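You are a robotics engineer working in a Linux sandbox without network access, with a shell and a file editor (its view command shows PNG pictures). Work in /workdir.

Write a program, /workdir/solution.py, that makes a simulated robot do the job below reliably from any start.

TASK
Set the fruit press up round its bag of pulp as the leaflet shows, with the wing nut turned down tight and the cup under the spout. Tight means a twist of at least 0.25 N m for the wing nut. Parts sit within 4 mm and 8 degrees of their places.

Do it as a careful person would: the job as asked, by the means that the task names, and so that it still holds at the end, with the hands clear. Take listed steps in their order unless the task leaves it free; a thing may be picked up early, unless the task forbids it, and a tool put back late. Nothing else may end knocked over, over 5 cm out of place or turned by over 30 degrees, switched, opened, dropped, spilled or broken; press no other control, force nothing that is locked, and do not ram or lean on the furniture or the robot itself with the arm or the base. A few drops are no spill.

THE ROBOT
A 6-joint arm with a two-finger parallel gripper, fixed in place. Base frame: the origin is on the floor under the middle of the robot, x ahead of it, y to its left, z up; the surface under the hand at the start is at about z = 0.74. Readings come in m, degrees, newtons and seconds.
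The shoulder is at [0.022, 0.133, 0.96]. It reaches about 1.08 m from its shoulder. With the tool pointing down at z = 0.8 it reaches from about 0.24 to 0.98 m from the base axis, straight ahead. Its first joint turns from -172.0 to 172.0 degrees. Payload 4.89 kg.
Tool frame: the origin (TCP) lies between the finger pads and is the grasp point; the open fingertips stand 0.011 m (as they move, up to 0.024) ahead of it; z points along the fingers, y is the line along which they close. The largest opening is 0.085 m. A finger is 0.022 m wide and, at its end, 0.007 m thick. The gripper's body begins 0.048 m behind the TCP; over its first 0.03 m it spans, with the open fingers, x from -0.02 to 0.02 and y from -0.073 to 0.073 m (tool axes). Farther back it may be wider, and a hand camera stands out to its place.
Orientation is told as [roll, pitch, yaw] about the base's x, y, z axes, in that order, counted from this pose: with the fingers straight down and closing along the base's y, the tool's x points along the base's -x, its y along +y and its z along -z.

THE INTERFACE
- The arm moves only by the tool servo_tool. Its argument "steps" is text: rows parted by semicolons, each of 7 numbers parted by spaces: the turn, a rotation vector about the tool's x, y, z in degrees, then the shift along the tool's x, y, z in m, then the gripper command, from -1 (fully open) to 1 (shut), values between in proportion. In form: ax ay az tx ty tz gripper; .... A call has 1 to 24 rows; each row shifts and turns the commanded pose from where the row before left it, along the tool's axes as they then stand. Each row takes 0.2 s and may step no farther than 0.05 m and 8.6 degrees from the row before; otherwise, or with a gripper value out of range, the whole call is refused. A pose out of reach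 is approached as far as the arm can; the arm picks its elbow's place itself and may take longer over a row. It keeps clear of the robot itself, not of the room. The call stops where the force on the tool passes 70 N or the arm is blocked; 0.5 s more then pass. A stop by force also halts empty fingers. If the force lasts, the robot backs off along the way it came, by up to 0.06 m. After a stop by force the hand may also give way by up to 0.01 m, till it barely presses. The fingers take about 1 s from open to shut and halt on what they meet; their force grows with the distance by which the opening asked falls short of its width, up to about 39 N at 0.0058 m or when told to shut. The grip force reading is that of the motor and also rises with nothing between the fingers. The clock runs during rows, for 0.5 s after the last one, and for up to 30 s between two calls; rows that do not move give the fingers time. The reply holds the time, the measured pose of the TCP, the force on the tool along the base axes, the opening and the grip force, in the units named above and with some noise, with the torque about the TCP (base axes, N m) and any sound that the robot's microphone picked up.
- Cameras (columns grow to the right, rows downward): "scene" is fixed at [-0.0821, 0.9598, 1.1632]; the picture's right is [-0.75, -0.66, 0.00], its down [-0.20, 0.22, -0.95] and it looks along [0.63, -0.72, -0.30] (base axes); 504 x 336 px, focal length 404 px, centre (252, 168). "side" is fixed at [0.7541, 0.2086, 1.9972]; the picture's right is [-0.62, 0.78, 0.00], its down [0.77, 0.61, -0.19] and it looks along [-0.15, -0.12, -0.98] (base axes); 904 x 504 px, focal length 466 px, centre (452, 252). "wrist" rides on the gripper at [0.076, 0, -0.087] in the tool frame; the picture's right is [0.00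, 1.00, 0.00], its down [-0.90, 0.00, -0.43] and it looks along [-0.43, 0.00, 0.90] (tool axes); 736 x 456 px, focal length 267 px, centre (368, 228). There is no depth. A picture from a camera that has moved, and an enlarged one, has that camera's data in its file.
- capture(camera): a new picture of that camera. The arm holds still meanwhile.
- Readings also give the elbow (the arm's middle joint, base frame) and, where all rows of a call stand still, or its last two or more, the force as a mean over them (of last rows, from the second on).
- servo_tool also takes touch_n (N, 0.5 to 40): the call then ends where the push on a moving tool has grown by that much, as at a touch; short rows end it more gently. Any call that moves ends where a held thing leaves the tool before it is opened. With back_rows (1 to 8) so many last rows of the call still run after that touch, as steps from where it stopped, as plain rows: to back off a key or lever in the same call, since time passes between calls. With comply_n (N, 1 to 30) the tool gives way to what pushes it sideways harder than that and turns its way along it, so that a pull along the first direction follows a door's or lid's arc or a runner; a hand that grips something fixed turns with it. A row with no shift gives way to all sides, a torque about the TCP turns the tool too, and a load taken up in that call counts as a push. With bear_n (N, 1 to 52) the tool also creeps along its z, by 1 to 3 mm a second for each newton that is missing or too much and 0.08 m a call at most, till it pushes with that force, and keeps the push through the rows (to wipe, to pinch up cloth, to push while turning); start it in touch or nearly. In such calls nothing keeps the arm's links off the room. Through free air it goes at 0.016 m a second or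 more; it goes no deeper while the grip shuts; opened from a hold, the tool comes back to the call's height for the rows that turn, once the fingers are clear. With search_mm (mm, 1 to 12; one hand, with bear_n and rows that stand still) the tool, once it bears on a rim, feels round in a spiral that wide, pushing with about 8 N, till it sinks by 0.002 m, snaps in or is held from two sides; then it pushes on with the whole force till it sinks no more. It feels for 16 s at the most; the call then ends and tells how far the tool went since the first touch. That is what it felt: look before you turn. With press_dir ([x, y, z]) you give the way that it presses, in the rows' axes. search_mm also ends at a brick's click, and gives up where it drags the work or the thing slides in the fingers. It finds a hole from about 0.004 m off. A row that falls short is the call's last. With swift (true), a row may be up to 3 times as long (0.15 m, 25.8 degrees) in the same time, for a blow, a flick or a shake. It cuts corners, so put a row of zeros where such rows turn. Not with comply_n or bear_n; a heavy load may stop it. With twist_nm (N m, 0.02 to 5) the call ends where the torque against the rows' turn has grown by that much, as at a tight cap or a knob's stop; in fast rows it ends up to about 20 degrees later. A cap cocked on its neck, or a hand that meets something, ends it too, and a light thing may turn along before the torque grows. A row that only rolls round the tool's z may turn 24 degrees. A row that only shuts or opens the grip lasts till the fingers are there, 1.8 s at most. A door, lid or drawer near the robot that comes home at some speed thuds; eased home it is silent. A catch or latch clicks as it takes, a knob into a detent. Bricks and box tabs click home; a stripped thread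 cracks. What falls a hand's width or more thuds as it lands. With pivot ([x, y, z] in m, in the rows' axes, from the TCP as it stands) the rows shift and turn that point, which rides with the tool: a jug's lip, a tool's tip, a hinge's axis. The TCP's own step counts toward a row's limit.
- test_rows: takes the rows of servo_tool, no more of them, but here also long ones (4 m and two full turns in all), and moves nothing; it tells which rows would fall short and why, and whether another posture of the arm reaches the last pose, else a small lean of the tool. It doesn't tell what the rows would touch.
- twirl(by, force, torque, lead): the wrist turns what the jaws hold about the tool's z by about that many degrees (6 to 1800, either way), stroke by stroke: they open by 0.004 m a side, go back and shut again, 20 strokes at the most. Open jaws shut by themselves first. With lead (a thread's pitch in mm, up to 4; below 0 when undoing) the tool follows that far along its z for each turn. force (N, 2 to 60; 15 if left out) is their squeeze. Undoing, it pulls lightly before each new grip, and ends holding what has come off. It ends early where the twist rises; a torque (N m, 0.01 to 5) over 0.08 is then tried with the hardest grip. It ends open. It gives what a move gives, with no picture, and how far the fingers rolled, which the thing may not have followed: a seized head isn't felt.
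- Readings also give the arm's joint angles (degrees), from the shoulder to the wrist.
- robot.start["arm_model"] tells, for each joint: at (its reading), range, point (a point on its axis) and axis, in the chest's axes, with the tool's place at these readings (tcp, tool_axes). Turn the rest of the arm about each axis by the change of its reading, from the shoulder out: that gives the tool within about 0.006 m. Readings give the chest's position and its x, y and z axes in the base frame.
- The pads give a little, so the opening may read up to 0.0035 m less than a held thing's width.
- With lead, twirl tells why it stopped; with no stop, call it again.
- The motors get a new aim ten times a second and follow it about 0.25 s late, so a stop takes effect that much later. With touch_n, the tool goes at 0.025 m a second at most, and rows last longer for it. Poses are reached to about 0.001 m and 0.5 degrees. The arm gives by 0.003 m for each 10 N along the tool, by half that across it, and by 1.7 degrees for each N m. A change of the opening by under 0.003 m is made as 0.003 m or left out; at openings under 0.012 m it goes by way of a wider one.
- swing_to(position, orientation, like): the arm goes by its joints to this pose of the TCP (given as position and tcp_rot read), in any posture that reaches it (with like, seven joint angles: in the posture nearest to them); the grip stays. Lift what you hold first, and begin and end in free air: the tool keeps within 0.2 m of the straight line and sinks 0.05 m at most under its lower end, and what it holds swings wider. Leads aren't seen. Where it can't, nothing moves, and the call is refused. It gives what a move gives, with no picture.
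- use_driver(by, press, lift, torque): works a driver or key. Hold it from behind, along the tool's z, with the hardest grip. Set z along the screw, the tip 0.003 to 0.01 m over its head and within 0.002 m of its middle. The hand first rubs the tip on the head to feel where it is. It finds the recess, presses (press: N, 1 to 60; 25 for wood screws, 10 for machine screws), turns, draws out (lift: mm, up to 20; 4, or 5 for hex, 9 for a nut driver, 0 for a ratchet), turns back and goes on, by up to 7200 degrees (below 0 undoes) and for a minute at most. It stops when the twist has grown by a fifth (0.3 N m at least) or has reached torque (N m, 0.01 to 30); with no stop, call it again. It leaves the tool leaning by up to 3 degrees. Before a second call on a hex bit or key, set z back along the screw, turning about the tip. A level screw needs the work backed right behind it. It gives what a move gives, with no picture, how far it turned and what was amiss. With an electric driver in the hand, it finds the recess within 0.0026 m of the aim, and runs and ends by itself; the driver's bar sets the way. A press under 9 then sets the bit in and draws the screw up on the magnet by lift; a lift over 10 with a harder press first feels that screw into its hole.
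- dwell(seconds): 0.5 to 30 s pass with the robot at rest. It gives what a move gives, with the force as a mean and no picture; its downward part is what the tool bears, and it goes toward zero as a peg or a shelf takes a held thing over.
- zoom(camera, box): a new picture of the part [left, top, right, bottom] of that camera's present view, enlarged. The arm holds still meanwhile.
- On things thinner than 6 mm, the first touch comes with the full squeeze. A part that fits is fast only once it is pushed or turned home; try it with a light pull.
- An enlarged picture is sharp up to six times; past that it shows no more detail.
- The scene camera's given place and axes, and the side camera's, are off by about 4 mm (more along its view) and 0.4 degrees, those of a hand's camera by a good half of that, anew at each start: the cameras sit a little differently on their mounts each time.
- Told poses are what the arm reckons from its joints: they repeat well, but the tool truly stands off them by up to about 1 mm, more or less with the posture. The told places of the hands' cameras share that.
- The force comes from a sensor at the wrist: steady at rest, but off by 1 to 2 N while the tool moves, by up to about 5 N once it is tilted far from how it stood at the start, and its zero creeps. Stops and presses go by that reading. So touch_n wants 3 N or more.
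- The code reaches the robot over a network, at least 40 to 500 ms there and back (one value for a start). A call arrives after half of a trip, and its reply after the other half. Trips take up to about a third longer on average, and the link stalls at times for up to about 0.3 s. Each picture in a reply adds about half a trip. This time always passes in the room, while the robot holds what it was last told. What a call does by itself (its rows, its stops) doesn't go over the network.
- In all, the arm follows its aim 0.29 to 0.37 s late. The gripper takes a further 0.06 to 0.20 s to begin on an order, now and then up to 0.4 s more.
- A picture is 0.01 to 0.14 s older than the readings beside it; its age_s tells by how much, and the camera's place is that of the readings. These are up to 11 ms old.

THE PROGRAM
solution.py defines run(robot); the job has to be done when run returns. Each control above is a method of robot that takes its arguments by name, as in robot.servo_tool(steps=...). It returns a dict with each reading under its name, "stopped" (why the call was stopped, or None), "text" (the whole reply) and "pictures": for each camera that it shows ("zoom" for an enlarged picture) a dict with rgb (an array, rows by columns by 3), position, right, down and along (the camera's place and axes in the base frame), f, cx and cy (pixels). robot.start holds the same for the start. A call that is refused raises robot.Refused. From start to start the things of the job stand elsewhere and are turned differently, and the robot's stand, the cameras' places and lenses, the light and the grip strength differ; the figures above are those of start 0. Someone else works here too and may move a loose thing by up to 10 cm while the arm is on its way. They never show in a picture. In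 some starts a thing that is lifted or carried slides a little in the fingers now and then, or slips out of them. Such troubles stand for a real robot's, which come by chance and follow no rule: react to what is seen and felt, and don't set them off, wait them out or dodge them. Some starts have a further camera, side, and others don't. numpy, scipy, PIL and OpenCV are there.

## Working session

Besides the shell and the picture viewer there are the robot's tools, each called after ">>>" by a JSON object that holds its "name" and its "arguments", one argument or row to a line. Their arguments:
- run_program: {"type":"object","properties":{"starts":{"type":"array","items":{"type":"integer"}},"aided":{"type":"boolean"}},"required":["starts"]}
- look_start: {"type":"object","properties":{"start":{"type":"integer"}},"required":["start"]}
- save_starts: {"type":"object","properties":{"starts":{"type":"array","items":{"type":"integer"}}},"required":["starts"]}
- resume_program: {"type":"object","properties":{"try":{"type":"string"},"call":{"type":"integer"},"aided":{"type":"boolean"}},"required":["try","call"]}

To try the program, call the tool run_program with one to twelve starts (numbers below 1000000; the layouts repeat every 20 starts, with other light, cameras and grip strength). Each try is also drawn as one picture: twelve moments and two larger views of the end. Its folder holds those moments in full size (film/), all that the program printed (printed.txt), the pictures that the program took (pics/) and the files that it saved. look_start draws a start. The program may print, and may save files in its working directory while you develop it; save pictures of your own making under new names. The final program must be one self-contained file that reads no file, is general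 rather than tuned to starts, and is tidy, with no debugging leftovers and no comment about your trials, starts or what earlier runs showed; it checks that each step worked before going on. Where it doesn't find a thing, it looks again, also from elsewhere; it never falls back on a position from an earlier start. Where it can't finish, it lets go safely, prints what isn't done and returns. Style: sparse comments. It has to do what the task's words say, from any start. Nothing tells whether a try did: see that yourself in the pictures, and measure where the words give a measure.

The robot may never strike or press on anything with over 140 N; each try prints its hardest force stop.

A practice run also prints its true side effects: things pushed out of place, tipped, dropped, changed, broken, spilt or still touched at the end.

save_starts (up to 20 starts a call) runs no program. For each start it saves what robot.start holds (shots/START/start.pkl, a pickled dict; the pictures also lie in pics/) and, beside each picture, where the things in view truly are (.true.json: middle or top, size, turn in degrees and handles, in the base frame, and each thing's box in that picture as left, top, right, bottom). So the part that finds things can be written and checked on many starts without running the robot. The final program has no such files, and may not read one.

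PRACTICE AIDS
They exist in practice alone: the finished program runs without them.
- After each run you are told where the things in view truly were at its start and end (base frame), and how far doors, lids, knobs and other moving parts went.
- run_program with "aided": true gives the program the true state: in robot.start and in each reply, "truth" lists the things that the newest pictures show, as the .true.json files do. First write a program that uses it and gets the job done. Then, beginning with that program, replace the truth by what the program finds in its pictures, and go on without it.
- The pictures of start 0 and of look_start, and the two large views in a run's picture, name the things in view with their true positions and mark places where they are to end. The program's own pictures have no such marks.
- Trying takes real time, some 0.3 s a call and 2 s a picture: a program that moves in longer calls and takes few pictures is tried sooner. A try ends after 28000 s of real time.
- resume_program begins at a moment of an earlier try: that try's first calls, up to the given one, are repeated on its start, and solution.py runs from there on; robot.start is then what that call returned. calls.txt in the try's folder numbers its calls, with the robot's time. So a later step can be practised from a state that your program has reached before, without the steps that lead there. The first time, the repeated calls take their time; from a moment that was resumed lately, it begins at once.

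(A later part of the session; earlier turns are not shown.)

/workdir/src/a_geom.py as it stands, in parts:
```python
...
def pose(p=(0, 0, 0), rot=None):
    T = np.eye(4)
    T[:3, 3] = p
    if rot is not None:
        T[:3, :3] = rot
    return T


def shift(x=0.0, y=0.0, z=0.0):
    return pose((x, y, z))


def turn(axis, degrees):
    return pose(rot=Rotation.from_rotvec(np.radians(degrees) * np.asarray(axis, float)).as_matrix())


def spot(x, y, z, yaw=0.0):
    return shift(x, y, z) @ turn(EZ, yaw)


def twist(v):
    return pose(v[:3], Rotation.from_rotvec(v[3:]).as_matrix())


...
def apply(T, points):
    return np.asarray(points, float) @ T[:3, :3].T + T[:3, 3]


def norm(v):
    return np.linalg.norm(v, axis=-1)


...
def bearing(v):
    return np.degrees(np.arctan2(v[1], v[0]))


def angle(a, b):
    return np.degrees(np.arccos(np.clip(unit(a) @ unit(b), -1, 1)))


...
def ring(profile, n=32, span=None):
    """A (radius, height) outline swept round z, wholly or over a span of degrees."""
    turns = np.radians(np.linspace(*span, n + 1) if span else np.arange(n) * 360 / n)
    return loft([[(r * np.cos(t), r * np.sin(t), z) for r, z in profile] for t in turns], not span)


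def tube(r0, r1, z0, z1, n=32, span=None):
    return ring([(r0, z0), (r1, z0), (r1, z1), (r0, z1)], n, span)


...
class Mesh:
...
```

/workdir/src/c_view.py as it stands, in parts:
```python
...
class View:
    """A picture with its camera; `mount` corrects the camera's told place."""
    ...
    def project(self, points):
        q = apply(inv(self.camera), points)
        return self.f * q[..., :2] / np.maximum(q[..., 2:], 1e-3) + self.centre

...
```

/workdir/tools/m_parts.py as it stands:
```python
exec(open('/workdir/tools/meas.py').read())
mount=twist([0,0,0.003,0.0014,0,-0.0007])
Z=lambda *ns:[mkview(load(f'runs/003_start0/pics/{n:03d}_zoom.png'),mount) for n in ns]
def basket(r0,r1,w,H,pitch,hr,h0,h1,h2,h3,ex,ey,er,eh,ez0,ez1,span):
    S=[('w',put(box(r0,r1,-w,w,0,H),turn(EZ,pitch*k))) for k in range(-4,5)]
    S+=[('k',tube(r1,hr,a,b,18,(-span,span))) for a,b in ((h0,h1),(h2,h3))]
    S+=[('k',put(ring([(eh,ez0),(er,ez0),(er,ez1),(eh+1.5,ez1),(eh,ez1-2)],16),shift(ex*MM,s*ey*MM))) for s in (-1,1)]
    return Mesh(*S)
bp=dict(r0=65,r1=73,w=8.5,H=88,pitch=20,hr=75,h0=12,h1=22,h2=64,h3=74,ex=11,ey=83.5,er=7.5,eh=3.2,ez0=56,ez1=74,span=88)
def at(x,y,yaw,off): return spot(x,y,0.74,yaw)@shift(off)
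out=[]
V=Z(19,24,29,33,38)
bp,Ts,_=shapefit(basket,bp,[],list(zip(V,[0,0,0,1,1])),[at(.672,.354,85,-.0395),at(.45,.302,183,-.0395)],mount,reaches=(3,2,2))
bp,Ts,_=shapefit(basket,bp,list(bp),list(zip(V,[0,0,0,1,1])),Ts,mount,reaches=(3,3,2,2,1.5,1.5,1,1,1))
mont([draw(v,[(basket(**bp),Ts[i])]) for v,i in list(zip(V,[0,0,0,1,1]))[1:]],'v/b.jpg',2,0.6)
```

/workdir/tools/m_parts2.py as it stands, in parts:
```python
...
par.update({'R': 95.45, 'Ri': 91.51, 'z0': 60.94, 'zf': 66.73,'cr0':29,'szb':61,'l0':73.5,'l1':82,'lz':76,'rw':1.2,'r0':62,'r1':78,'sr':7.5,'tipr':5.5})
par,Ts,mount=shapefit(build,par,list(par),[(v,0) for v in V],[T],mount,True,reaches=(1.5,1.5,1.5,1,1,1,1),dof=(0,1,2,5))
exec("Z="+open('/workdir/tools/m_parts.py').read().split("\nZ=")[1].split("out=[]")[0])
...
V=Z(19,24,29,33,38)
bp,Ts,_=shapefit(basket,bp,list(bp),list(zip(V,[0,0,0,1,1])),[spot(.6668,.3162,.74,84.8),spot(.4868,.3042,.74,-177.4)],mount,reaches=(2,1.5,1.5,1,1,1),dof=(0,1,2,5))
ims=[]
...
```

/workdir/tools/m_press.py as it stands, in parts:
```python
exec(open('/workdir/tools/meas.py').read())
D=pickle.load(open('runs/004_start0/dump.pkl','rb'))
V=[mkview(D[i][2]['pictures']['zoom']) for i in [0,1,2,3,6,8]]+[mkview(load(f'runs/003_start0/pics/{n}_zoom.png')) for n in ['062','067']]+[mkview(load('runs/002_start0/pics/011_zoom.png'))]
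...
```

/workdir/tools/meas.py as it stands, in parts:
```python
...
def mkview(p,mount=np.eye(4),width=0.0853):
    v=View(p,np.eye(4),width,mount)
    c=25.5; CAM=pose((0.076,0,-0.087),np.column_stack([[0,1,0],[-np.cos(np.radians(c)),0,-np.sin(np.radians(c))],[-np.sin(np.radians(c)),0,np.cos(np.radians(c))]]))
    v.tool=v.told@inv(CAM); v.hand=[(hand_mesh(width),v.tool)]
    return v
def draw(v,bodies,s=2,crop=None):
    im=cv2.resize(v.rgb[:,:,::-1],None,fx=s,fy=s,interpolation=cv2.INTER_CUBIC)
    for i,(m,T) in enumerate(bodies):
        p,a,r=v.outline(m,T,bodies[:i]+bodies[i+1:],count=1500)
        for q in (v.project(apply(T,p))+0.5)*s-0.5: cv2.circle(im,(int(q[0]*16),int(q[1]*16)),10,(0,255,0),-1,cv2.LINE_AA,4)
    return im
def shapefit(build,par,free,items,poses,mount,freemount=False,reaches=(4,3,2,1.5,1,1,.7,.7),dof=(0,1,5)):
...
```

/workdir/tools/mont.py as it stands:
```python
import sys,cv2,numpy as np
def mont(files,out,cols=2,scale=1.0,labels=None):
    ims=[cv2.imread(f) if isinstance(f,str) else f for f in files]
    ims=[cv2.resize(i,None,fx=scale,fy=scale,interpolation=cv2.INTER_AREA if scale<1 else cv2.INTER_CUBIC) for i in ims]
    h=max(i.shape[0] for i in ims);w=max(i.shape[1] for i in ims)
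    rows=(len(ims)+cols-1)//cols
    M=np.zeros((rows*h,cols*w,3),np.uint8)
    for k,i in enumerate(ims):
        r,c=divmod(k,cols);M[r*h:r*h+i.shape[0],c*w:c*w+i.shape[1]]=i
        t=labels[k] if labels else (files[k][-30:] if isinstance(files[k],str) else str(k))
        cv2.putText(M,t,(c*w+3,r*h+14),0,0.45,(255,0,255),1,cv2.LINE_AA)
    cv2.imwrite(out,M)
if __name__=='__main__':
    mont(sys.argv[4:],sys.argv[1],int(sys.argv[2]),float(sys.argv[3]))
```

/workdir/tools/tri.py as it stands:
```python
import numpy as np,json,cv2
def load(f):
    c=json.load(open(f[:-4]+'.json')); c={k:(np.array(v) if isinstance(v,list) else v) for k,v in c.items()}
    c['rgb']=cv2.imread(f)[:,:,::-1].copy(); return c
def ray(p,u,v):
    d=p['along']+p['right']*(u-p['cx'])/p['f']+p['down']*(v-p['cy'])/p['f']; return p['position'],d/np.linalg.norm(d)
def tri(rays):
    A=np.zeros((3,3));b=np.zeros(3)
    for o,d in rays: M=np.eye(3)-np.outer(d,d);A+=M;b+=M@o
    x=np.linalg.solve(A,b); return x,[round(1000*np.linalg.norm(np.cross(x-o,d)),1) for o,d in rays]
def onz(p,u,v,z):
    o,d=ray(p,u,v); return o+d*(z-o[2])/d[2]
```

View /workdir/v/a.png

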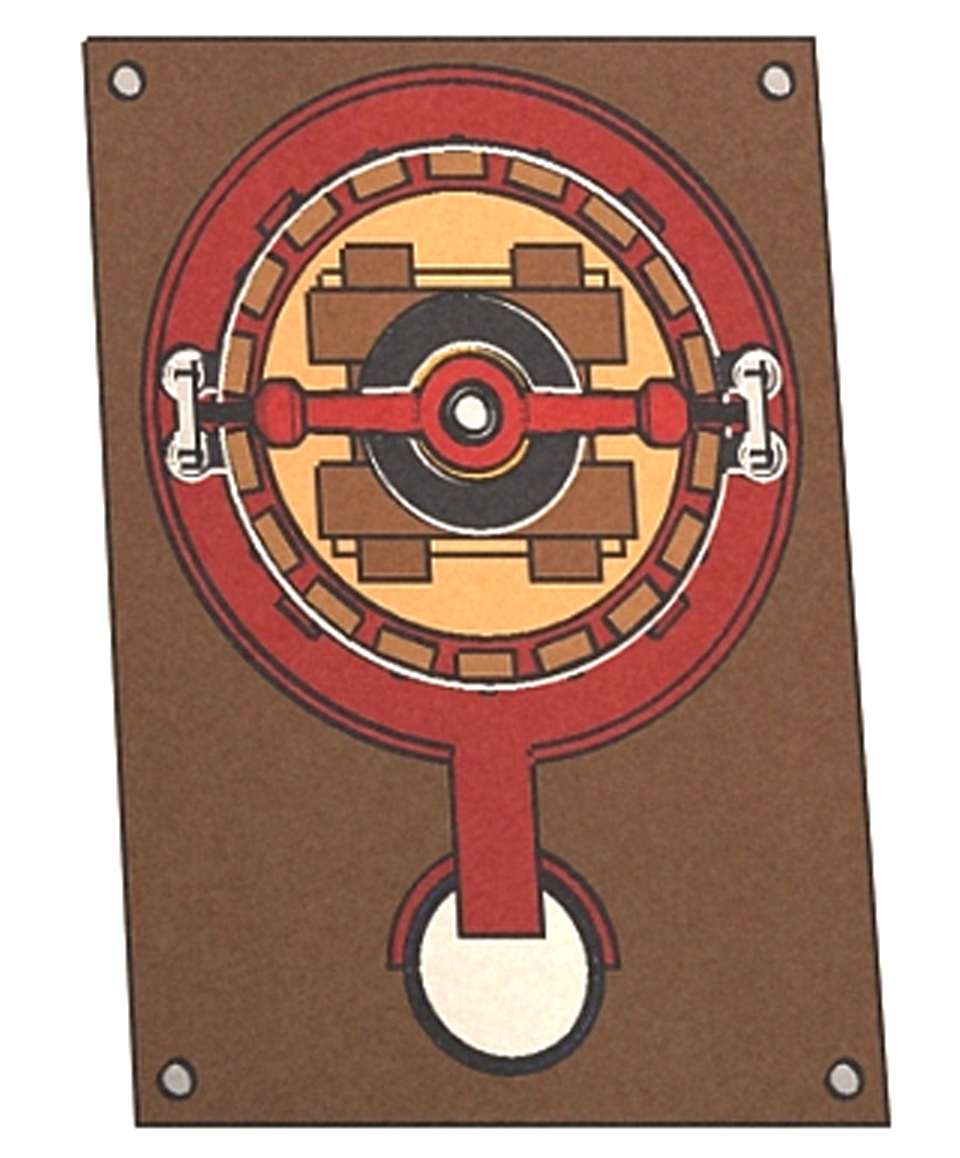

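>>> {"name": "look_start", "arguments": {
  "start": 13
}}

```text
clock: 0.0
position: [0.3655, -0.4336, 1.1626]
tcp_rot: [-0.1, -0.1, -0.1]
force: [0.0, 0.0, 0.0]
moment: [0.0, 0.0, 0.0]
width: 0.0851
grip_force: 0.2
joint angles: [-69.5, 2.9, 0.0, 84.2, 87.2, 90.0, -69.4]
elbow: [0.0739, -0.017, 1.3839]
chest position: [-0.0001, -0.0, 0.9601]
chest axes: [[1.0, 0.0004, 0.0], [-0.0004, 1.0, 0.0], [0.0, 0.0, 1.0]]
pictures: runs/005_start13/pics/000_scene.png, runs/005_start13/pics/000_wrist.png, runs/005_start13/pics/000_side.png
```

View /workdir/runs/005_start13/pics/000_wrist.png

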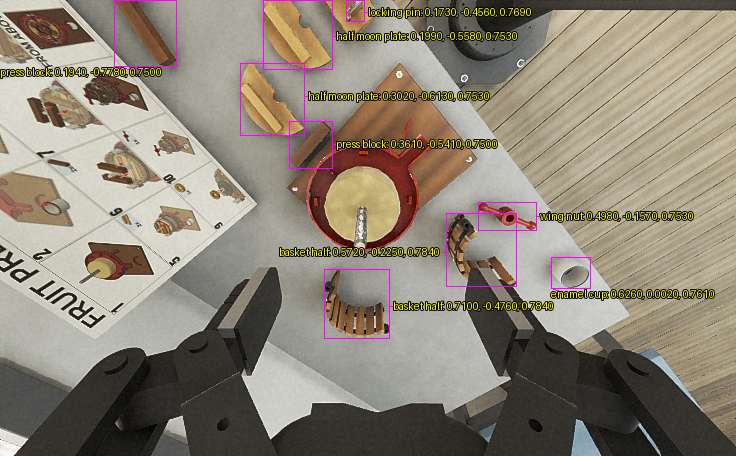

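```bash
cd /workdir; python3 - <<'E'
import cv2,numpy as np
src=np.float32([[85,38],[814,38],[889,1126],[137,1126]]); dst=np.float32([[-108,-104],[108,-104],[108,192],[-108,192]])
H=cv2.getPerspectiveTransform(src,dst)
pts=dict(centre=[(469,412)],l1=[(344,245),(412,245),(513,245),(581,245),(361,580),(430,580),(533,580),(601,580)],l2=[(310,290),(620,290),(314,362),(625,362),(319,463),(631,463),(323,537),(636,537)],cup=[(505,970),(505,1076),(404,970),(606,970)],pins=[(183,373),(188,454),(757,373),(762,454)],plate=[(462,192),(484,636)])
for k,p in pts.items(): print(k,cv2.perspectiveTransform(np.float32([p]),H)[0].round(1).tolist())
E
cat tools/lib0.py > solution.py; cat >> solution.py <<'E'
def run(robot):
    for cam in ('side','scene'):
        p=robot.start['pictures'][cam]
        im=p['rgb']
    print('ok')
E
python3 - <<'E'
import sys,cv2
sys.path.insert(0,'/workdir/tools')
from mont import mont
mont([f'/workdir/shots/{i}/pics/000_scene.png' for i in range(20)],'/workdir/v/a.jpg',5,0.75)
E
```

```text
centre [[-0.699999988079071, -0.20000000298023224]]
l1 [[-34.599998474121094, -46.29999923706055], [-14.600000381469727, -46.29999923706055], [15.100000381469727, -46.29999923706055], [35.20000076293945, -46.29999923706055], [-35.0, 45.79999923706055], [-14.899999618530273, 45.79999923706055], [15.100000381469727, 45.79999923706055], [35.0, 45.79999923706055]]
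l2 [[-45.400001525878906, -33.79999923706055], [45.79999923706055, -33.79999923706055], [-45.29999923706055, -13.899999618530273], [46.0, -13.899999618530273], [-45.5, 13.800000190734863], [45.900001525878906, 13.800000190734863], [-45.5, 34.0], [46.0, 34.0]]
cup [[0.30000001192092896, 150.6999969482422], [-1.5, 178.8000030517578], [-28.799999237060547, 150.6999969482422], [29.5, 150.6999969482422]]
pins [[-83.9000015258789, -10.899999618530273], [-83.69999694824219, 11.399999618530273], [84.5, -10.899999618530273], [84.4000015258789, 11.399999618530273]]
plate [[1.0, -61.0], [-0.10000000149011612, 61.0]]
```

View /workdir/v/a.jpg

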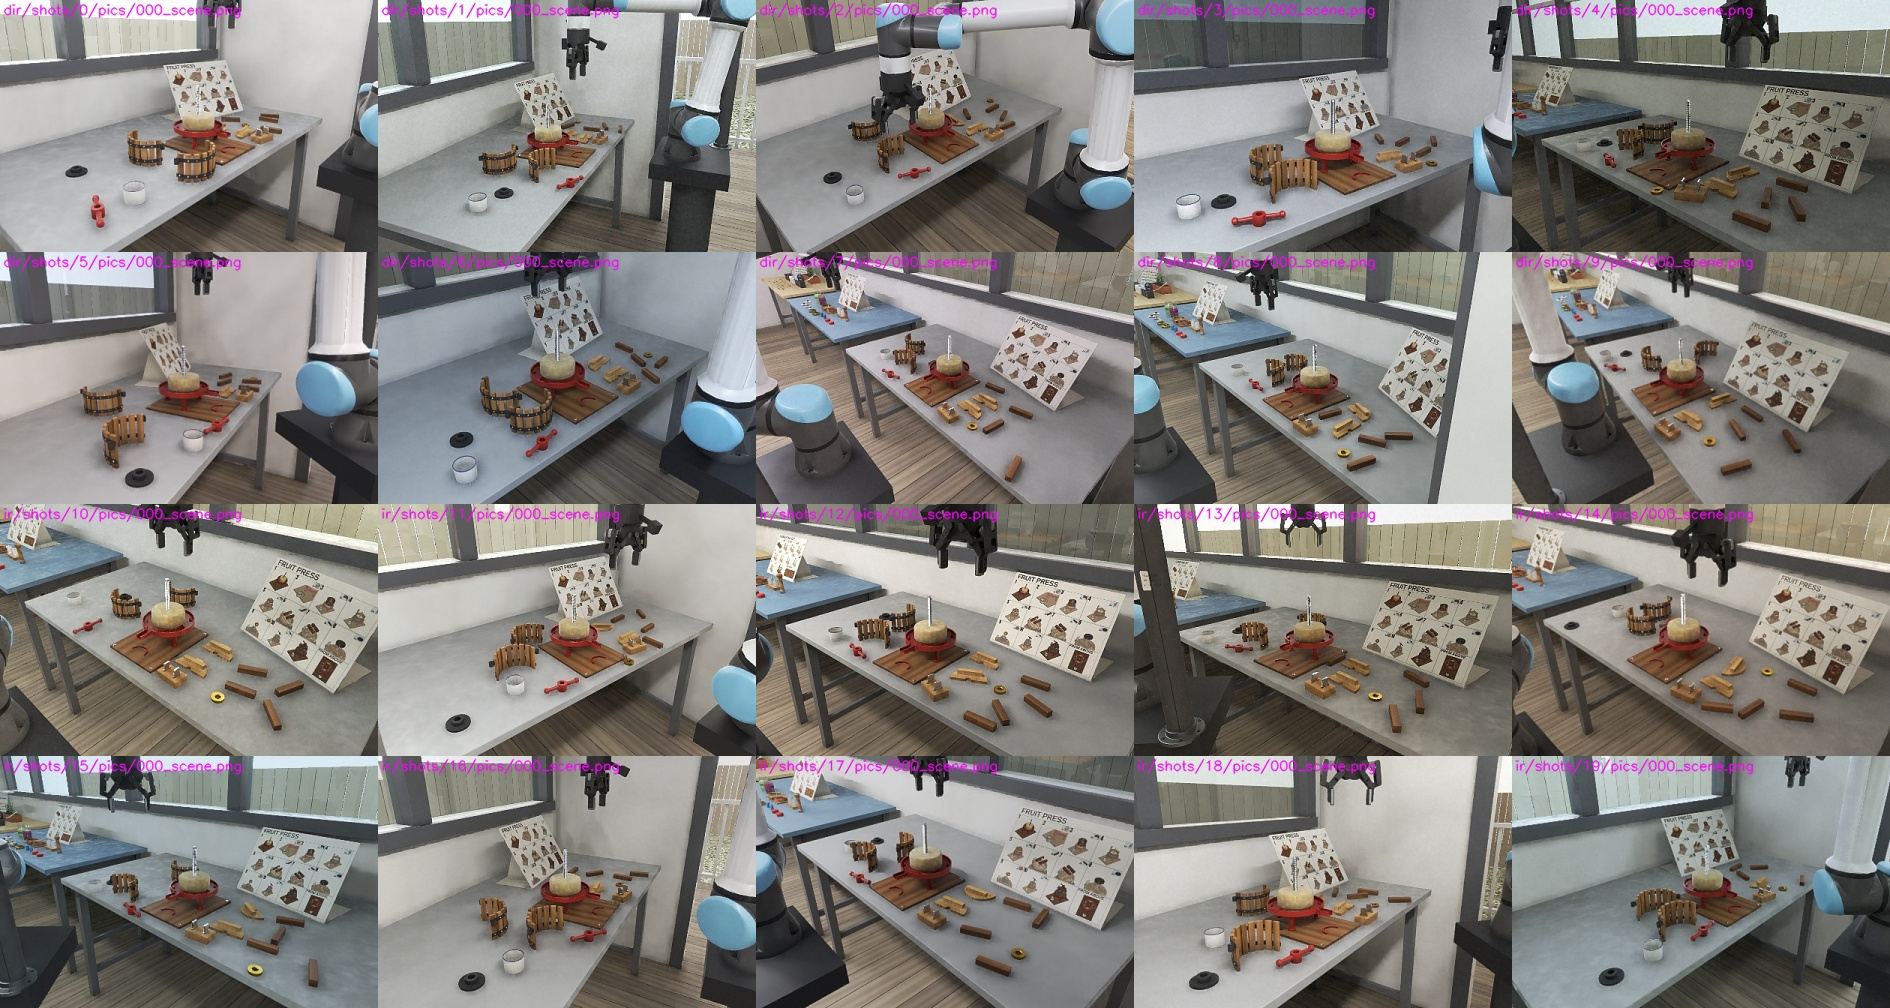

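```bash
cd /workdir; cat > src/b_models.py <<'E'
# ---------------------------------------------------------------- the hand

OPENING = 0.0853


def linkage(width):
    """Joints of one finger as (y, z) in the tool frame, in mm."""
    y = 37 - (OPENING - width) / MM / 2
    z = np.sqrt(57.5 ** 2 - y ** 2)
    q = np.arctan2(37, 44) - np.arctan2(y, z)
    knuckle = np.array([13.2 + y, z - 77.1])
    crank = np.array([30.6 + 31.7 * np.cos(q - 0.119), 31.7 * np.sin(q - 0.119) - 83.1])
    return knuckle, crank


def lead(width):
    """How far the fingertips stand ahead of the TCP."""
    return (linkage(width)[0][1] + 44.3) * MM


def hand_boxes(width):
    """The hand as boxes (pose, half sizes) in the tool frame; the two pads come first."""
    knuckle, crank = linkage(width)
    face, tip = width / MM / 2, lead(width) / MM

    def bar(a, b, half_x, half_y, side=1, ends=0.0):
        a, b = np.array(a, float) * (side, 1), np.array(b, float) * (side, 1)
        T = shift(0, *(a + b) / 2 * MM) @ turn(EX, -bearing((b - a)[::-1]))
        return T, np.array([half_x, half_y, norm(b - a) / 2 + ends]) * MM

    links = [((face + 3.6, tip - 38), (face + 3.6, tip), 11, 3.6, 0),
             ((face + 9.5, tip - 42), (face + 8, tip - 17), 8, 4.5, 0),
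             (knuckle, knuckle + (18, -6.5), 14, 6.5, 5),
             ((13.2, -77.1), knuckle, 19.5, 6, 5),
             (crank, knuckle + (18, -6.5), 14, 6.5, 6),
             ((30.6, -83.1), crank, 14, 8, 7)]
    boxes = [bar(a, b, hx, hy, side, ends) for a, b, hx, hy, ends in links for side in (1, -1)]
    boxes += [bar((0, -92), (0, -63), 18, 39), bar((0, -240), (0, -90), 38, 40)]
    boxes += [(shift(-0.044, 0, -0.094), np.array([12, 18, 20]) * MM),
              (shift(0.081, 0, -0.098) @ turn(EY, -25.5), np.array([14, 14, 14]) * MM),
              (shift(0.052, 0, -0.112), np.array([18, 10, 13]) * MM)]
    return boxes


def hand_mesh(width):
    sizes = [(T, half / MM + 0.7) for T, half in hand_boxes(width)[:13]]
    return Mesh(*[("black", put(box(-x, x, -y, y, -z, z), T)) for T, (x, y, z) in sizes])


E
cat > tools/m_hand.py <<'E'
exec(open('/workdir/tools/meas.py').read())
R0=np.diag([-1.,1,-1])
def toolof(a): return pose(a['position'],Rotation.from_euler('xyz',a['tcp_rot'],degrees=True).as_matrix()@R0)
D=pickle.load(open('runs/004_start0/dump.pkl','rb'))
mount=twist([0,0,0.001,0.0016,0,-0.0006])
ims=[]
for i in (12,14,16,17,18):
    a,r,_=D[i]; p=list(r['pictures'].values())[0]; w=a['width']
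    v=View(p,toolof(a),w,mount if i<17 else np.eye(4)); v.hand=[]
    v.rgb=cv2.convertScaleAbs(v.rgb,alpha=1.8)
    m=Mesh(*[("black", put(box(-h[0]/MM,h[0]/MM,-h[1]/MM,h[1]/MM,-h[2]/MM,h[2]/MM), T)) for T,h in hand_boxes(w)[:13 if i<17 else 20]])
    im=draw(v,[(m,toolof(a))],s=2 if i<17 else 3)
    ims.append(im[400:,:] if i<17 else im[:,400:1100])
    if i==12: print(inv(toolof(a))@v.told)
mont([np.vstack(ims[:3])[::1],np.vstack([ims[3][:900],ims[4][:900]])],'v/a.jpg',2,0.62)
E
python3 tools/m_hand.py
sed -i 's/^par,Ts,mount=shapefit(build,par,list(par),\[(v,0) for v in V\],\[T\],mount,True,reaches=(1.5,1.5,1.5,1,1,1,1),dof=(0,1,2,5))/mount=twist([0,0,0.001,0.0017,-0.0004,-0.0005]);par,Ts,mount=shapefit(build,par,list(par),[(v,0) for v in V],[T],mount,False,reaches=(1.5,1.5,1.5,1,1,1,1))/; s/reaches=(2,1.5,1.5,1,1,1),dof=(0,1,2,5))/reaches=(2,1.5,1.5,1,1,1))/; s/^mont.*//' tools/m_parts2.py; python3 tools/m_parts2.py | grep "^{" | awk 'NR<=2 || NR%2==0'
```

```text
[[ 0.0009 -0.903  -0.4297  0.0766]
 [ 1.      0.0012 -0.0004  0.001 ]
 [ 0.0008 -0.4297  0.903  -0.0873]
 [ 0.      0.      0.      1.    ]]
{'bx0': -103.53, 'bx1': 191.8, 'by': 107.72, 'bz': 9.43, 'R': 95.99, 'Ri': 92.13, 'z0': 61.04, 'zf': 66.33, 'z1': 79.06, 'sx': 141.78, 'sy': 11.87, 'syi': 9.3, 'sz0': 64.57, 'sz1': 75.18, 'bagr': 60.19, 'bagz': 118.98, 'top': 233.54, 'cx': 149.86, 'cr0': 28.0, 'cr1': 32.75, 'cz': 16.02, 'scr': 4.84, 'sin': 11.44, 'szb': 60.62, 'l0': 75.05, 'l1': 84.1, 'lw': 5.57, 'lz': 74.33, 'lz0': 69.56, 'lt': 78.91, 'r0': 63.75, 'r1': 79.86, 'rw': 1.8, 'rz': 78.62, 'tipr': 5.55, 'tiph': 4.3, 'sr': 7.41}
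{'r0': 65.16, 'r1': 72.79, 'w': 8.34, 'H': 87.72, 'pitch': 19.75, 'hr': 75.22, 'h0': 14.45, 'h1': 25.68, 'h2': 64.39, 'h3': 75.73, 'ex': 10.89, 'ey': 83.53, 'er': 7.47, 'eh': 3.58, 'ez0': 60.3, 'ez1': 76.07, 'span': 87.46}
{'r0': 26.29, 'r1': 28.35, 'H': 41.47, 'zf': 0.1, 'rb': 26.34}
{'rh': 8.41, 'R': 15.91, 'H': 26.08, 'az': 16.05, 'a0': 6.33, 'a1': 4.87, 'bx': 56.18, 'br': 9.45, 'bl': 7.53}
{'rh': 8.83, 'r1': 16.99, 'R': 32.99, 't': 5.97, 'H': 17.97}
{'rh': 8.86, 'R': 18.97, 'H': 9.32, 'c': 1.03}
{'rh': 9.52, 'R': 61.75, 't': 10.09, 'x0': 23.59, 'x1': 38.61, 'L': 41.8, 'H': 25.66}
{'a': 41.96, 'b': 24.96, 'H': 25.19, 'px': 21.76, 't': 3.1, 'w': 10.83, 'top': 51.81, 'bw': 14.8, 'bz': 30.26, 'bt': 2.72}
```

View /workdir/v/a.jpg

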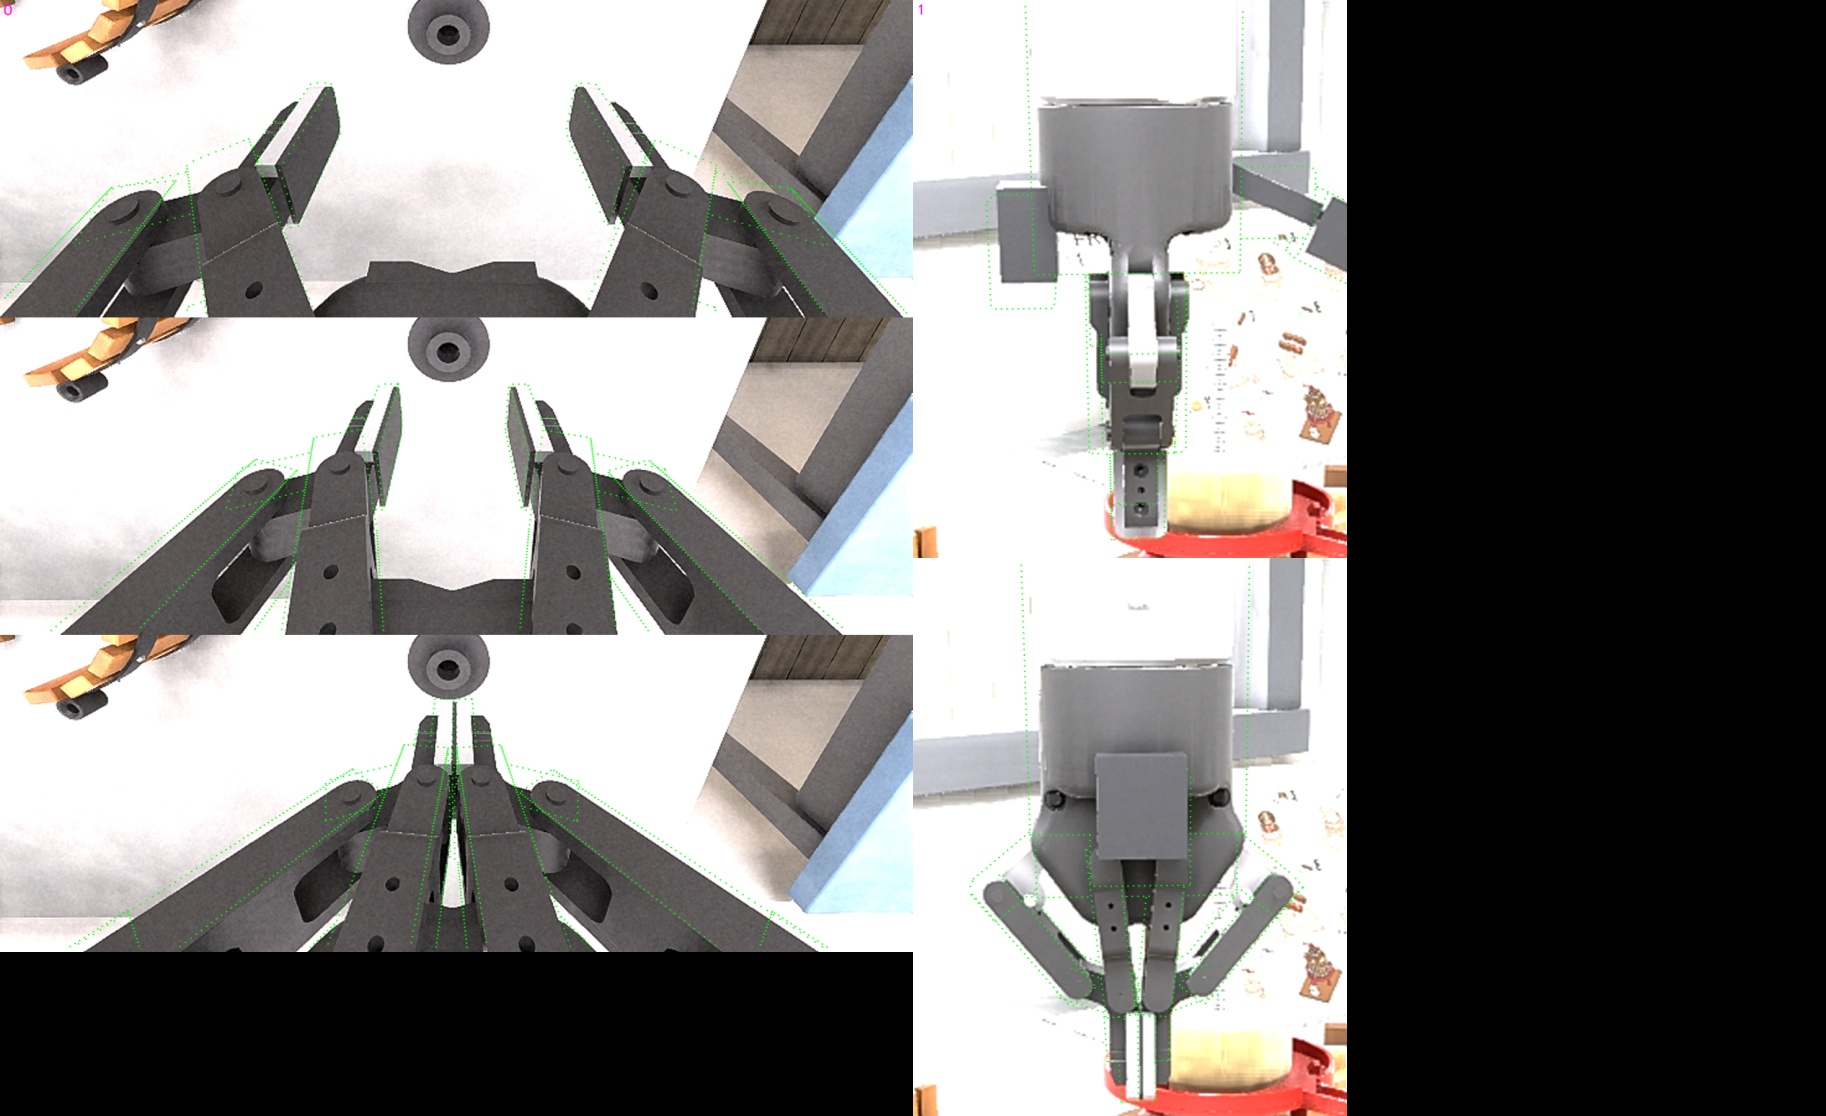

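```bash
cd /workdir; cat > tools/m_leaf.py <<'E'
exec(open('/workdir/tools/meas.py').read())
from tri import *
mount=twist([0,0,0.001,0.0016,0,-0.0006])
a=load('runs/003_start0/pics/004_wrist.png'); b=load('runs/002_start0/pics/004_wrist.png'); s=load('runs/002_start0/pics/001_zoom.png')
A=lambda x,y: ray(a,736-x,456-y); B=lambda x,y: ray(b,736-(x-883)/1.2,456-y/1.2); S=lambda x,y: ray(s,x/1.2,y/1.2)
C={}
for n,r in dict(TL=[A(209,175.5),S(131,80)],TR=[A(522,175.5),B(1626,133),S(437,56)],BR=[A(542,419),B(1535,418),S(521,302)],BL=[A(189,419),B(1187,361)]).items():
    C[n],e=tri(r); print(n,C[n],np.array(e))
def build(w,L,lean,z0):
    return Mesh(('w',put(box(-2,0,-w,w,0,L),shift(z=z0*MM)@turn(EY,-lean))))
mid=(C['BL']+C['BR'])/2; d=C['BR']-C['BL']; up=(C['TL']+C['TR'])/2-mid
T=spot(mid[0],mid[1],.74,bearing(d)-90)
par=dict(w=norm(d)*500,L=norm(up)*1000,lean=angle(up,EZ),z0=(mid[2]-.74)*1000); print(par,T)
V=[mkview(x,mount) for x in (a,b,load('runs/002_start0/pics/007_wrist.png'))]
par,Ts,_=shapefit(build,par,list(par),[(v,0) for v in V],[T],mount,reaches=(8,6,4,3,3))
# flatten the sheet
v=V[0]; T=Ts[0]@shift(z=par['z0']*MM)@turn(EY,-par['lean'])
ys,zs=np.meshgrid(np.arange(-230,230,.5),np.arange(330,-10,-.5))
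q=v.project(apply(T,np.stack([0*ys,ys,zs],-1)*MM)).astype(np.float32)
cv2.imwrite('v/a.png',cv2.remap(v.rgb[:,:,::-1].copy(),q,None,cv2.INTER_CUBIC))
E
python3 tools/m_leaf.py
```

```text
TL [ 0.9867 -0.0684  1.0075] [1.2 1.2]
TR [ 0.9035 -0.4724  1.01  ] [0.8 1.2 0.7]
BR [ 0.7684 -0.4585  0.7451] [1.1 1.4 1.7]
BL [ 0.8416 -0.0416  0.7442] [0.8 0.8]
{'w': np.float64(211.6030164900149), 'L': np.float64(299.65312045745577), 'lean': np.float64(28.193565010264763), 'z0': np.float64(4.6457016428919085)} [[-0.9849 -0.1729  0.      0.805 ]
 [ 0.1729 -0.9849  0.     -0.2501]
 [ 0.      0.      1.      0.74  ]
 [ 0.      0.      0.      1.    ]]
rms mm 0.16084754489700775 inl 0.858542624224554
{'w': 209.92, 'L': 300.24, 'lean': 29.97, 'z0': 5.83}
[ 0.804  -0.2499  0.74  ] 170.05
mount [ 0. -0.  1.] [ 0.0917 -0.     -0.0344]
```

View /workdir/v/a.png

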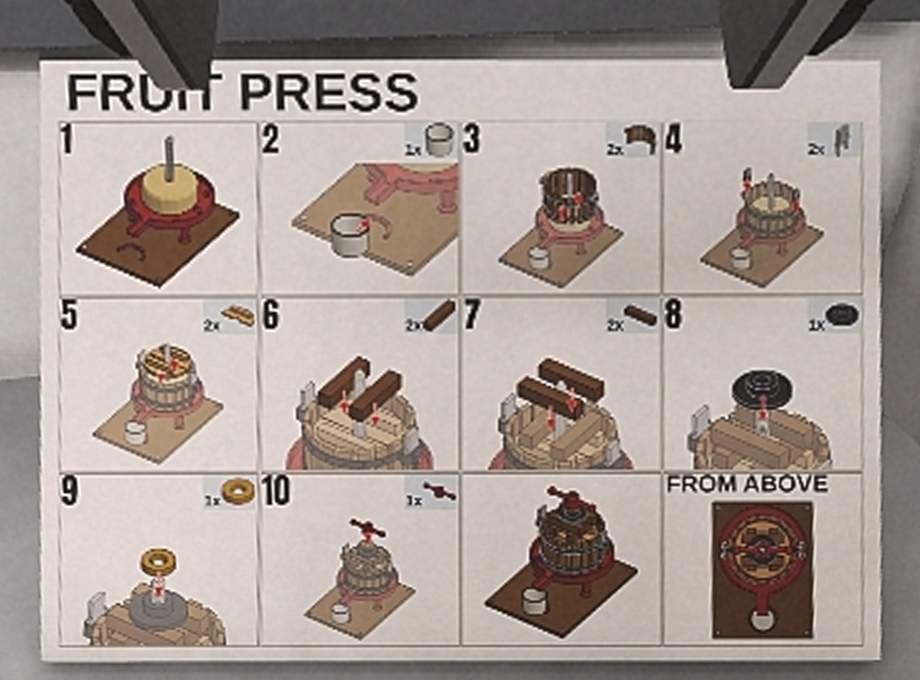

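```bash
cd /workdir; python3 - <<'E'
s=open('src/b_models.py').read()
s=s.replace("((face + 9.5, tip - 42), (face + 8, tip - 17), 8, 4.5, 0)","((face + 9.5, tip - 42), (face + 8.5, tip - 6), 7, 3.5, 0)")
s=s.replace("((face + 3.6, tip - 38), (face + 3.6, tip), 11, 3.6, 0)","((face + 3.5, tip - 38), (face + 3.5, tip), 11, 3.5, 0)")
s=s.replace("bar((0, -92), (0, -63), 18, 39), bar((0, -240), (0, -90), 38, 40)","bar((0, -100), (0, -63), 18, 39), bar((0, -240), (0, -98), 38, 40)")
s=s.replace("shift(-0.044, 0, -0.094), np.array([12, 18, 20])","shift(-0.044, 0, -0.101), np.array([12, 18, 21])")
s+='''# ---------------------------------------------------------------- the things

def press_mesh():
    """Origin on the table under the spindle, x toward the spout."""
    solids = [("board", box(-103.6, 191.8, -107.7, 107.7, 0, 9.6)),
              ("red", rod([(96, 61), (96, 66.7)], 48)),
              ("red", tube(92.1, 96, 66.7, 79, 48, (7, 353))),
              ("red", box(95, 141.8, -11.9, 11.9, 60.8, 65)),
              ("red", put(tube(28.2, 32.8, 9.6, 16, 12, (90, 270)), shift(0.15))),
              ("pulp", rod([(60.2, 66.7), (60.2, 114), (58.7, 117.5), (55, 119)], 24)),
              ("steel", rod([(7.4, 119), (7.4, 229.3), (5.5, 233.7)]))]
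    for side in (1, -1):
        solids.append(("red", box(95, 141.8, side * 9.2, side * 11.9, 65, 75.2)))
        solids += [("steel", put(rod([(4.9, 9.6), (4.9, 10.6)], 10), shift(x, side * 0.0963)))
                   for x in (-0.0922, 0.1804)]
    return Mesh(*solids)


def leaflet_mesh():
    lean = shift(z=0.006) @ turn(EY, -30)
    drawings = [("print", put(box(0, 0.6, y - 26, y + 26, z - 22, z + 22), lean))
                for y in (-150, -50, 50, 150) for z in (38, 122, 214)]
    return Mesh(("paper", put(box(-2, 0, -210, 210, 0, 300), lean)), *drawings)


def basket_mesh():
    """Origin on the basket's axis, x through the middle slat."""
    slats = [("slat", put(box(65.1, 72.9, -8.4, 8.4, 0, 87.8), turn(EZ, 19.75 * k))) for k in range(-4, 5)]
    hoops = [("black", tube(72.9, 75.2, z, z + 11.3, 18, (-87.5, 87.5))) for z in (14.4, 64.4)]
    eye = ring([(3.6, 60.3), (7.5, 60.3), (7.5, 76), (5.1, 76), (3.6, 74)], 14)
    return Mesh(*slats, *hoops, *[("black", put(eye, shift(0.011, y))) for y in (0.0836, -0.0836)])


def pin_mesh():
    """Origin under the middle of the bridge, x through the prongs."""
    prong = rod([(1.2, -19), (2.6, -16), (2.6, 0)], 8)
    return Mesh(("steel", box(-10.9, 10.9, -3, 3, 5, 27.3)), ("steel", box(-14.8, 14.8, -2.7, 2.7, 0, 5)),
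                *[("steel", put(prong, shift(x))) for x in (0.011, -0.011)])


def nut_mesh():
    wing = rod([(6.3, 13), (4.9, 48.7), (8.5, 52.4), (9.4, 56.2), (8.5, 60), (4.2, 63.7)], 10)
    return Mesh(("red", tube(8.4, 16, 0, 26, 24)),
                *[("red", put(wing, shift(z=0.016) @ turn(EY, a))) for a in (90, -90)])


'''
open('src/b_models.py','w').write(s)
E
cat > tools/meshes0.py <<'E'
MESH=dict(press=press_mesh(),leaflet=leaflet_mesh(),basket=basket_mesh(),pin=pin_mesh(),nut=nut_mesh(),
 cup=Mesh(("white",ring([(0.1,0),(26.5,0),(27.6,40),(25.8,40),(24.7,2),(0.1,2)],28)),("blue",tube(25.8,28.1,40,42,28))),
 plate=Mesh(("pale",tube(9.5,61.8,0,10,20,(-90,90))),("pale",box(23.5,38.5,-41.9,41.9,10,25.8))),
 block=Mesh(("brown",box(-46,46,-10,10,0,20))),
 disc=Mesh(("black",ring([(8.8,0),(33,0),(33,6),(17,6),(17,18),(8.8,18)]))),
 washer=Mesh(("brass",ring([(8.8,0),(19,0),(19,9),(9.9,9),(8.8,8)],28))),
 holder=Mesh(("pale",box(-42,42,-25,25,0,25))))
NAMES={'basket half':'basket','locking pin':'pin','half moon plate':'plate','press block':'block','pressure disc':'disc','thrust washer':'washer','enamel cup':'cup','wing nut':'nut','pin holder':'holder'}
def truepose(t):
    k=NAMES[t['name']]; x,y,z=t['centre']; z0=t['foot_top_z'][0]
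    if k=='basket': return k,spot(x,y,z0,t['yaw']+90)@shift(-0.0385)
    if k=='plate': return k,spot(x,y,z0,t['yaw']+90)@shift(-0.031)
    if k=='pin': return k,spot(x,y,z0+0.019,t['yaw']+90)
    return k,spot(x,y,z0,t['yaw'])
E
cat > tools/col0.py <<'E'
exec(open('/workdir/tools/meas.py').read()); exec(open('/workdir/tools/meshes0.py').read())
import os
def labels(v,bodies):
    tri=[];mat=[];dep=[]
    for m,T in bodies+v.hand:
        P=apply(T,m.points); front=((v.eye-P[m.faces[:,0]])*(m.normals@T[:3,:3].T)).sum(1)>0
        z=apply(inv(v.camera),P)[:,2]; front&=(z[m.faces]>0.005).all(1)
        tri+=list(v.project(P)[m.faces[front]]); mat+=list(m.material[front] if m is not v.hand[0][0] else ['hand']*front.sum()); dep+=list(norm(P[m.faces[front]].mean(1)-v.eye))
    names=['table']+sorted(set(mat)); L=np.zeros(v.rgb.shape[:2],np.uint8)
    for i in np.argsort(dep)[::-1]: cv2.fillConvexPoly(L,np.round(np.clip(tri[i],-3000,3000)*16).astype(np.int32),names.index(mat[i]),8,4)
    return L,names
out={};ims=[]
for d in sorted(os.listdir('shots'),key=int):
    s=pickle.load(open(f'shots/{d}/start.pkl','rb')); v=mkview(s['pictures']['wrist'])
    bodies=[(MESH[k],T) for k,T in map(truepose,json.load(open(f'shots/{d}/pics/000_wrist.true.json'))['things'])]
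    L,names=labels(v,bodies)
    X=np.log(v.smooth+6); P=np.array([T[:3,3] for m,T in bodies]); hull=np.zeros_like(L)
    cv2.fillConvexPoly(hull,cv2.convexHull(v.project(P).astype(np.int32)),1)
    tab=(hull>0)&(L==0); sat=np.ptp(X,axis=2); tab&=sat<np.percentile(sat[tab],30)+0.06
    ref=np.median(X[tab],0); print(d,np.exp(ref).round(),end=';')
    F=X-ref; F=np.stack([F[...,1],F[...,0]-F[...,1],F[...,1]-F[...,2]],-1)
    for i,n in enumerate(names):
        m=cv2.erode((L==i).astype(np.uint8),np.ones((3,3)))>0 if n!='blue' else L==i
        if n=='table': m=tab
        f=F[m]
        if len(f): out.setdefault(n,[]).append(f[np.random.choice(len(f),150)])
im=np.full((800,1600,3),255,np.uint8)
cols=dict(table=(150,150,150),black=(0,0,0),slat=(0,140,255),pale=(0,200,0),brown=(0,60,120),red=(0,0,255),brass=(0,220,220),white=(255,200,200),blue=(255,0,0),steel=(255,0,255),hand=(90,60,60))
for n,f in out.items():
    f=np.vstack(f); print(n,np.percentile(f,[5,50,95],axis=0).T.round(2).tolist())
    for l,a,b in f:
        cv2.circle(im,(int(150+a*400),int(650-b*300)),1,cols[n],-1); cv2.circle(im,(int(950+a*400),int(200-l*250)),1,cols[n],-1)
cv2.imwrite('v/a.png',im)
E

```

```text
(no output)
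```

>>> {"name": "save_starts", "arguments": {
  "starts": [20,21,22,23,24,25,26,27,28,29,30,31,32,33,34,35,36,37,38,39]
}}

```text
shots/20: start.pkl, pics/000_scene.true.json, pics/000_wrist.true.json, pics/000_side.true.json
shots/21: start.pkl, pics/000_scene.true.json, pics/000_wrist.true.json, pics/000_side.true.json
shots/22: start.pkl, pics/000_scene.true.json, pics/000_wrist.true.json, pics/000_side.true.json
shots/23: start.pkl, pics/000_scene.true.json, pics/000_wrist.true.json, pics/000_side.true.json
shots/24: start.pkl, pics/000_scene.true.json, pics/000_wrist.true.json, pics/000_side.true.json
shots/25: start.pkl, pics/000_scene.true.json, pics/000_wrist.true.json, pics/000_side.true.json
shots/26: start.pkl, pics/000_scene.true.json, pics/000_wrist.true.json, pics/000_side.true.json
shots/27: start.pkl, pics/000_scene.true.json, pics/000_wrist.true.json, pics/000_side.true.json
shots/28: start.pkl, pics/000_scene.true.json, pics/000_wrist.true.json, pics/000_side.true.json
shots/29: start.pkl, pics/000_scene.true.json, pics/000_wrist.true.json, pics/000_side.true.json
shots/30: start.pkl, pics/000_scene.true.json, pics/000_wrist.true.json, pics/000_side.true.json
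shots/31: start.pkl, pics/000_scene.true.json, pics/000_wrist.true.json, pics/000_side.true.json
shots/32: start.pkl, pics/000_scene.true.json, pics/000_wrist.true.json, pics/000_side.true.json
shots/33: start.pkl, pics/000_scene.true.json, pics/000_wrist.true.json, pics/000_side.true.json
shots/34: start.pkl, pics/000_scene.true.json, pics/000_wrist.true.json, pics/000_side.true.json
shots/35: start.pkl, pics/000_scene.true.json, pics/000_wrist.true.json, pics/000_side.true.json
shots/36: start.pkl, pics/000_scene.true.json, pics/000_wrist.true.json, pics/000_side.true.json
shots/37: start.pkl, pics/000_scene.true.json, pics/000_wrist.true.json, pics/000_side.true.json
shots/38: start.pkl, pics/000_scene.true.json, pics/000_wrist.true.json, pics/000_side.true.json
shots/39: start.pkl, pics/000_scene.true.json, pics/000_wrist.true.json, pics/000_side.true.json
```

```bash
cd /workdir; python3 tools/col0.py; ls shots/2[0-9]/pics/*side.png shots/3[0-9]/pics/*side.png | wc -l
```

```text
0 [176. 170. 170.];1 [178. 178. 174.];2 [173. 180. 185.];3 [142. 140. 142.];4 [158. 153. 141.];5 [165. 165. 167.];6 [135. 141. 150.];7 [188. 192. 193.];8 [155. 153. 151.];9 [127. 123. 120.];10 [163. 161. 155.];11 [178. 175. 172.];12 [147. 151. 150.];13 [172. 170. 160.];14 [183. 175. 163.];15 [166. 168. 162.];16 [175. 177. 178.];17 [164. 169. 173.];18 [162. 159. 155.];19 [172. 176. 175.];20 [195. 190. 186.];21 [147. 151. 156.];22 [156. 156. 155.];23 [149. 149. 147.];24 [156. 157. 165.];25 [168. 168. 157.];26 [144. 141. 134.];27 [148. 148. 148.];28 [167. 170. 163.];20Traceback (most recent call last):
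  File "/workdir/tools/col0.py", line 15, in <module>
    bodies=[(MESH[k],T) for k,T in map(truepose,json.load(open(f'shots/{d}/pics/000_wrist.true.json'))['things'])]
                                   ~~~^^^^^^^^^^^^^^^^^^^^^^^^^^^^^^^^^^^^^^^^^^^^^^^^^^^^^^^^^^^^^^^^^^^^^^^^^^^
  File "<string>", line 10, in truepose
KeyError: 'leaflet'
```

View /workdir/v/a.png

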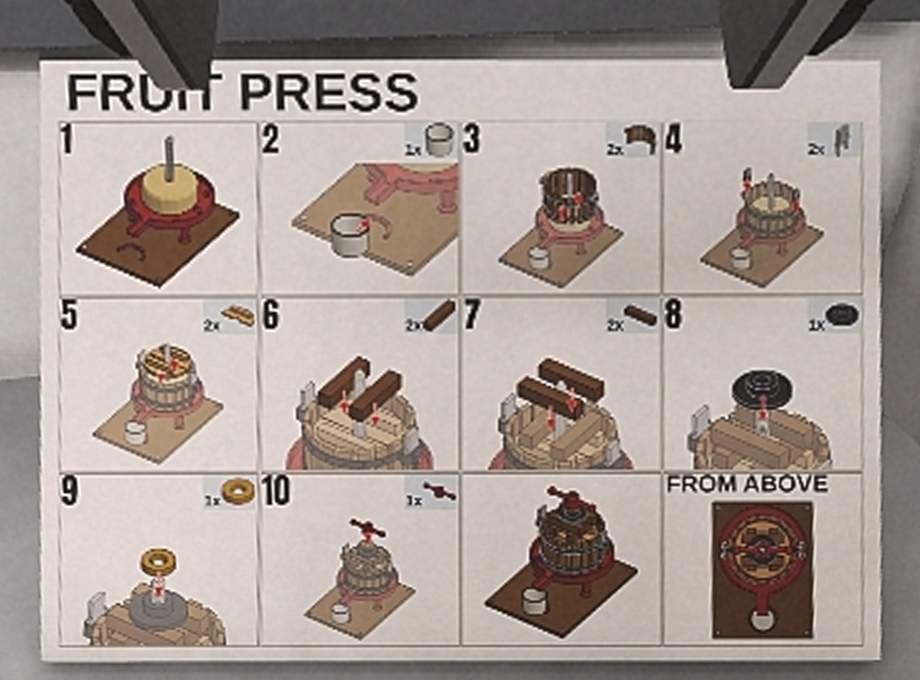

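```bash
cd /workdir; grep -ho '{"name": "leaflet[^}]*}' shots/*/pics/*.true.json | head -3; grep -ho '"name": "[^"]*"' shots/*/pics/*.true.json | sort | uniq -c; sed -i "s/map(truepose,json.load(open(f'shots\/{d}\/pics\/000_wrist.true.json'))\['things'\])/map(truepose,[t for t in json.load(open(f'shots\/{d}\/pics\/000_wrist.true.json'))['things'] if t['name'] in NAMES])/; s/print(d,np.exp(ref).round(),end=';')//" tools/col0.py; python3 tools/col0.py
```

```text
{"name": "leaflet", "centre": [0.767, -0.121, 0.873], "size": [0.42, 0.193, 0.265], "yaw": -86.0, "tilt": 0, "foot_top_z": [0.74, 1.005], "box": [211, 113, 321, 198]}
{"name": "leaflet", "centre": [0.767, -0.121, 0.873], "size": [0.42, 0.193, 0.265], "yaw": -86.0, "tilt": 0, "foot_top_z": [0.74, 1.005], "box": [229, 99, 375, 286]}
{"name": "leaflet", "centre": [0.767, -0.121, 0.873], "size": [0.42, 0.193, 0.265], "yaw": -86.0, "tilt": 0, "foot_top_z": [0.74, 1.005], "box": [273, 242, 572, 445]}
    240 "name": "basket half"
    120 "name": "enamel cup"
    240 "name": "half moon plate"
      3 "name": "leaflet"
    240 "name": "locking pin"
     48 "name": "pin holder"
    480 "name": "press block"
    120 "name": "pressure disc"
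    120 "name": "thrust washer"
    120 "name": "wing nut"
table [[-0.31, 0.0, 0.2], [-0.01, -0.0, 0.02], [-0.02, -0.0, 0.02]]
black [[-1.55, -0.94, -0.22], [-0.01, 0.02, 0.34], [-0.04, -0.01, 0.43]]
blue [[-0.44, -0.05, 0.2], [-0.03, -0.01, 0.01], [-0.14, -0.04, 0.02]]
brass [[-0.88, -0.35, 0.1], [0.06, 0.23, 0.29], [0.15, 0.8, 1.09]]
brown [[-1.05, -0.67, -0.36], [0.09, 0.34, 0.39], [0.06, 0.32, 0.41]]
hand [[-1.65, -1.05, 0.2], [-0.02, 0.01, 0.05], [-0.03, 0.01, 0.05]]
pale [[-0.49, -0.13, 0.07], [0.13, 0.21, 0.29], [0.21, 0.41, 0.48]]
red [[-1.69, -0.76, -0.18], [0.2, 0.78, 1.11], [-0.0, 0.05, 0.11]]
slat [[-1.19, -0.64, -0.06], [0.08, 0.29, 0.37], [0.06, 0.35, 0.47]]
steel [[-0.69, -0.36, 0.06], [0.03, 0.19, 0.3], [0.03, 0.23, 0.42]]
white [[-0.52, -0.02, 0.21], [-0.01, 0.01, 0.03], [-0.01, 0.02, 0.05]]
```

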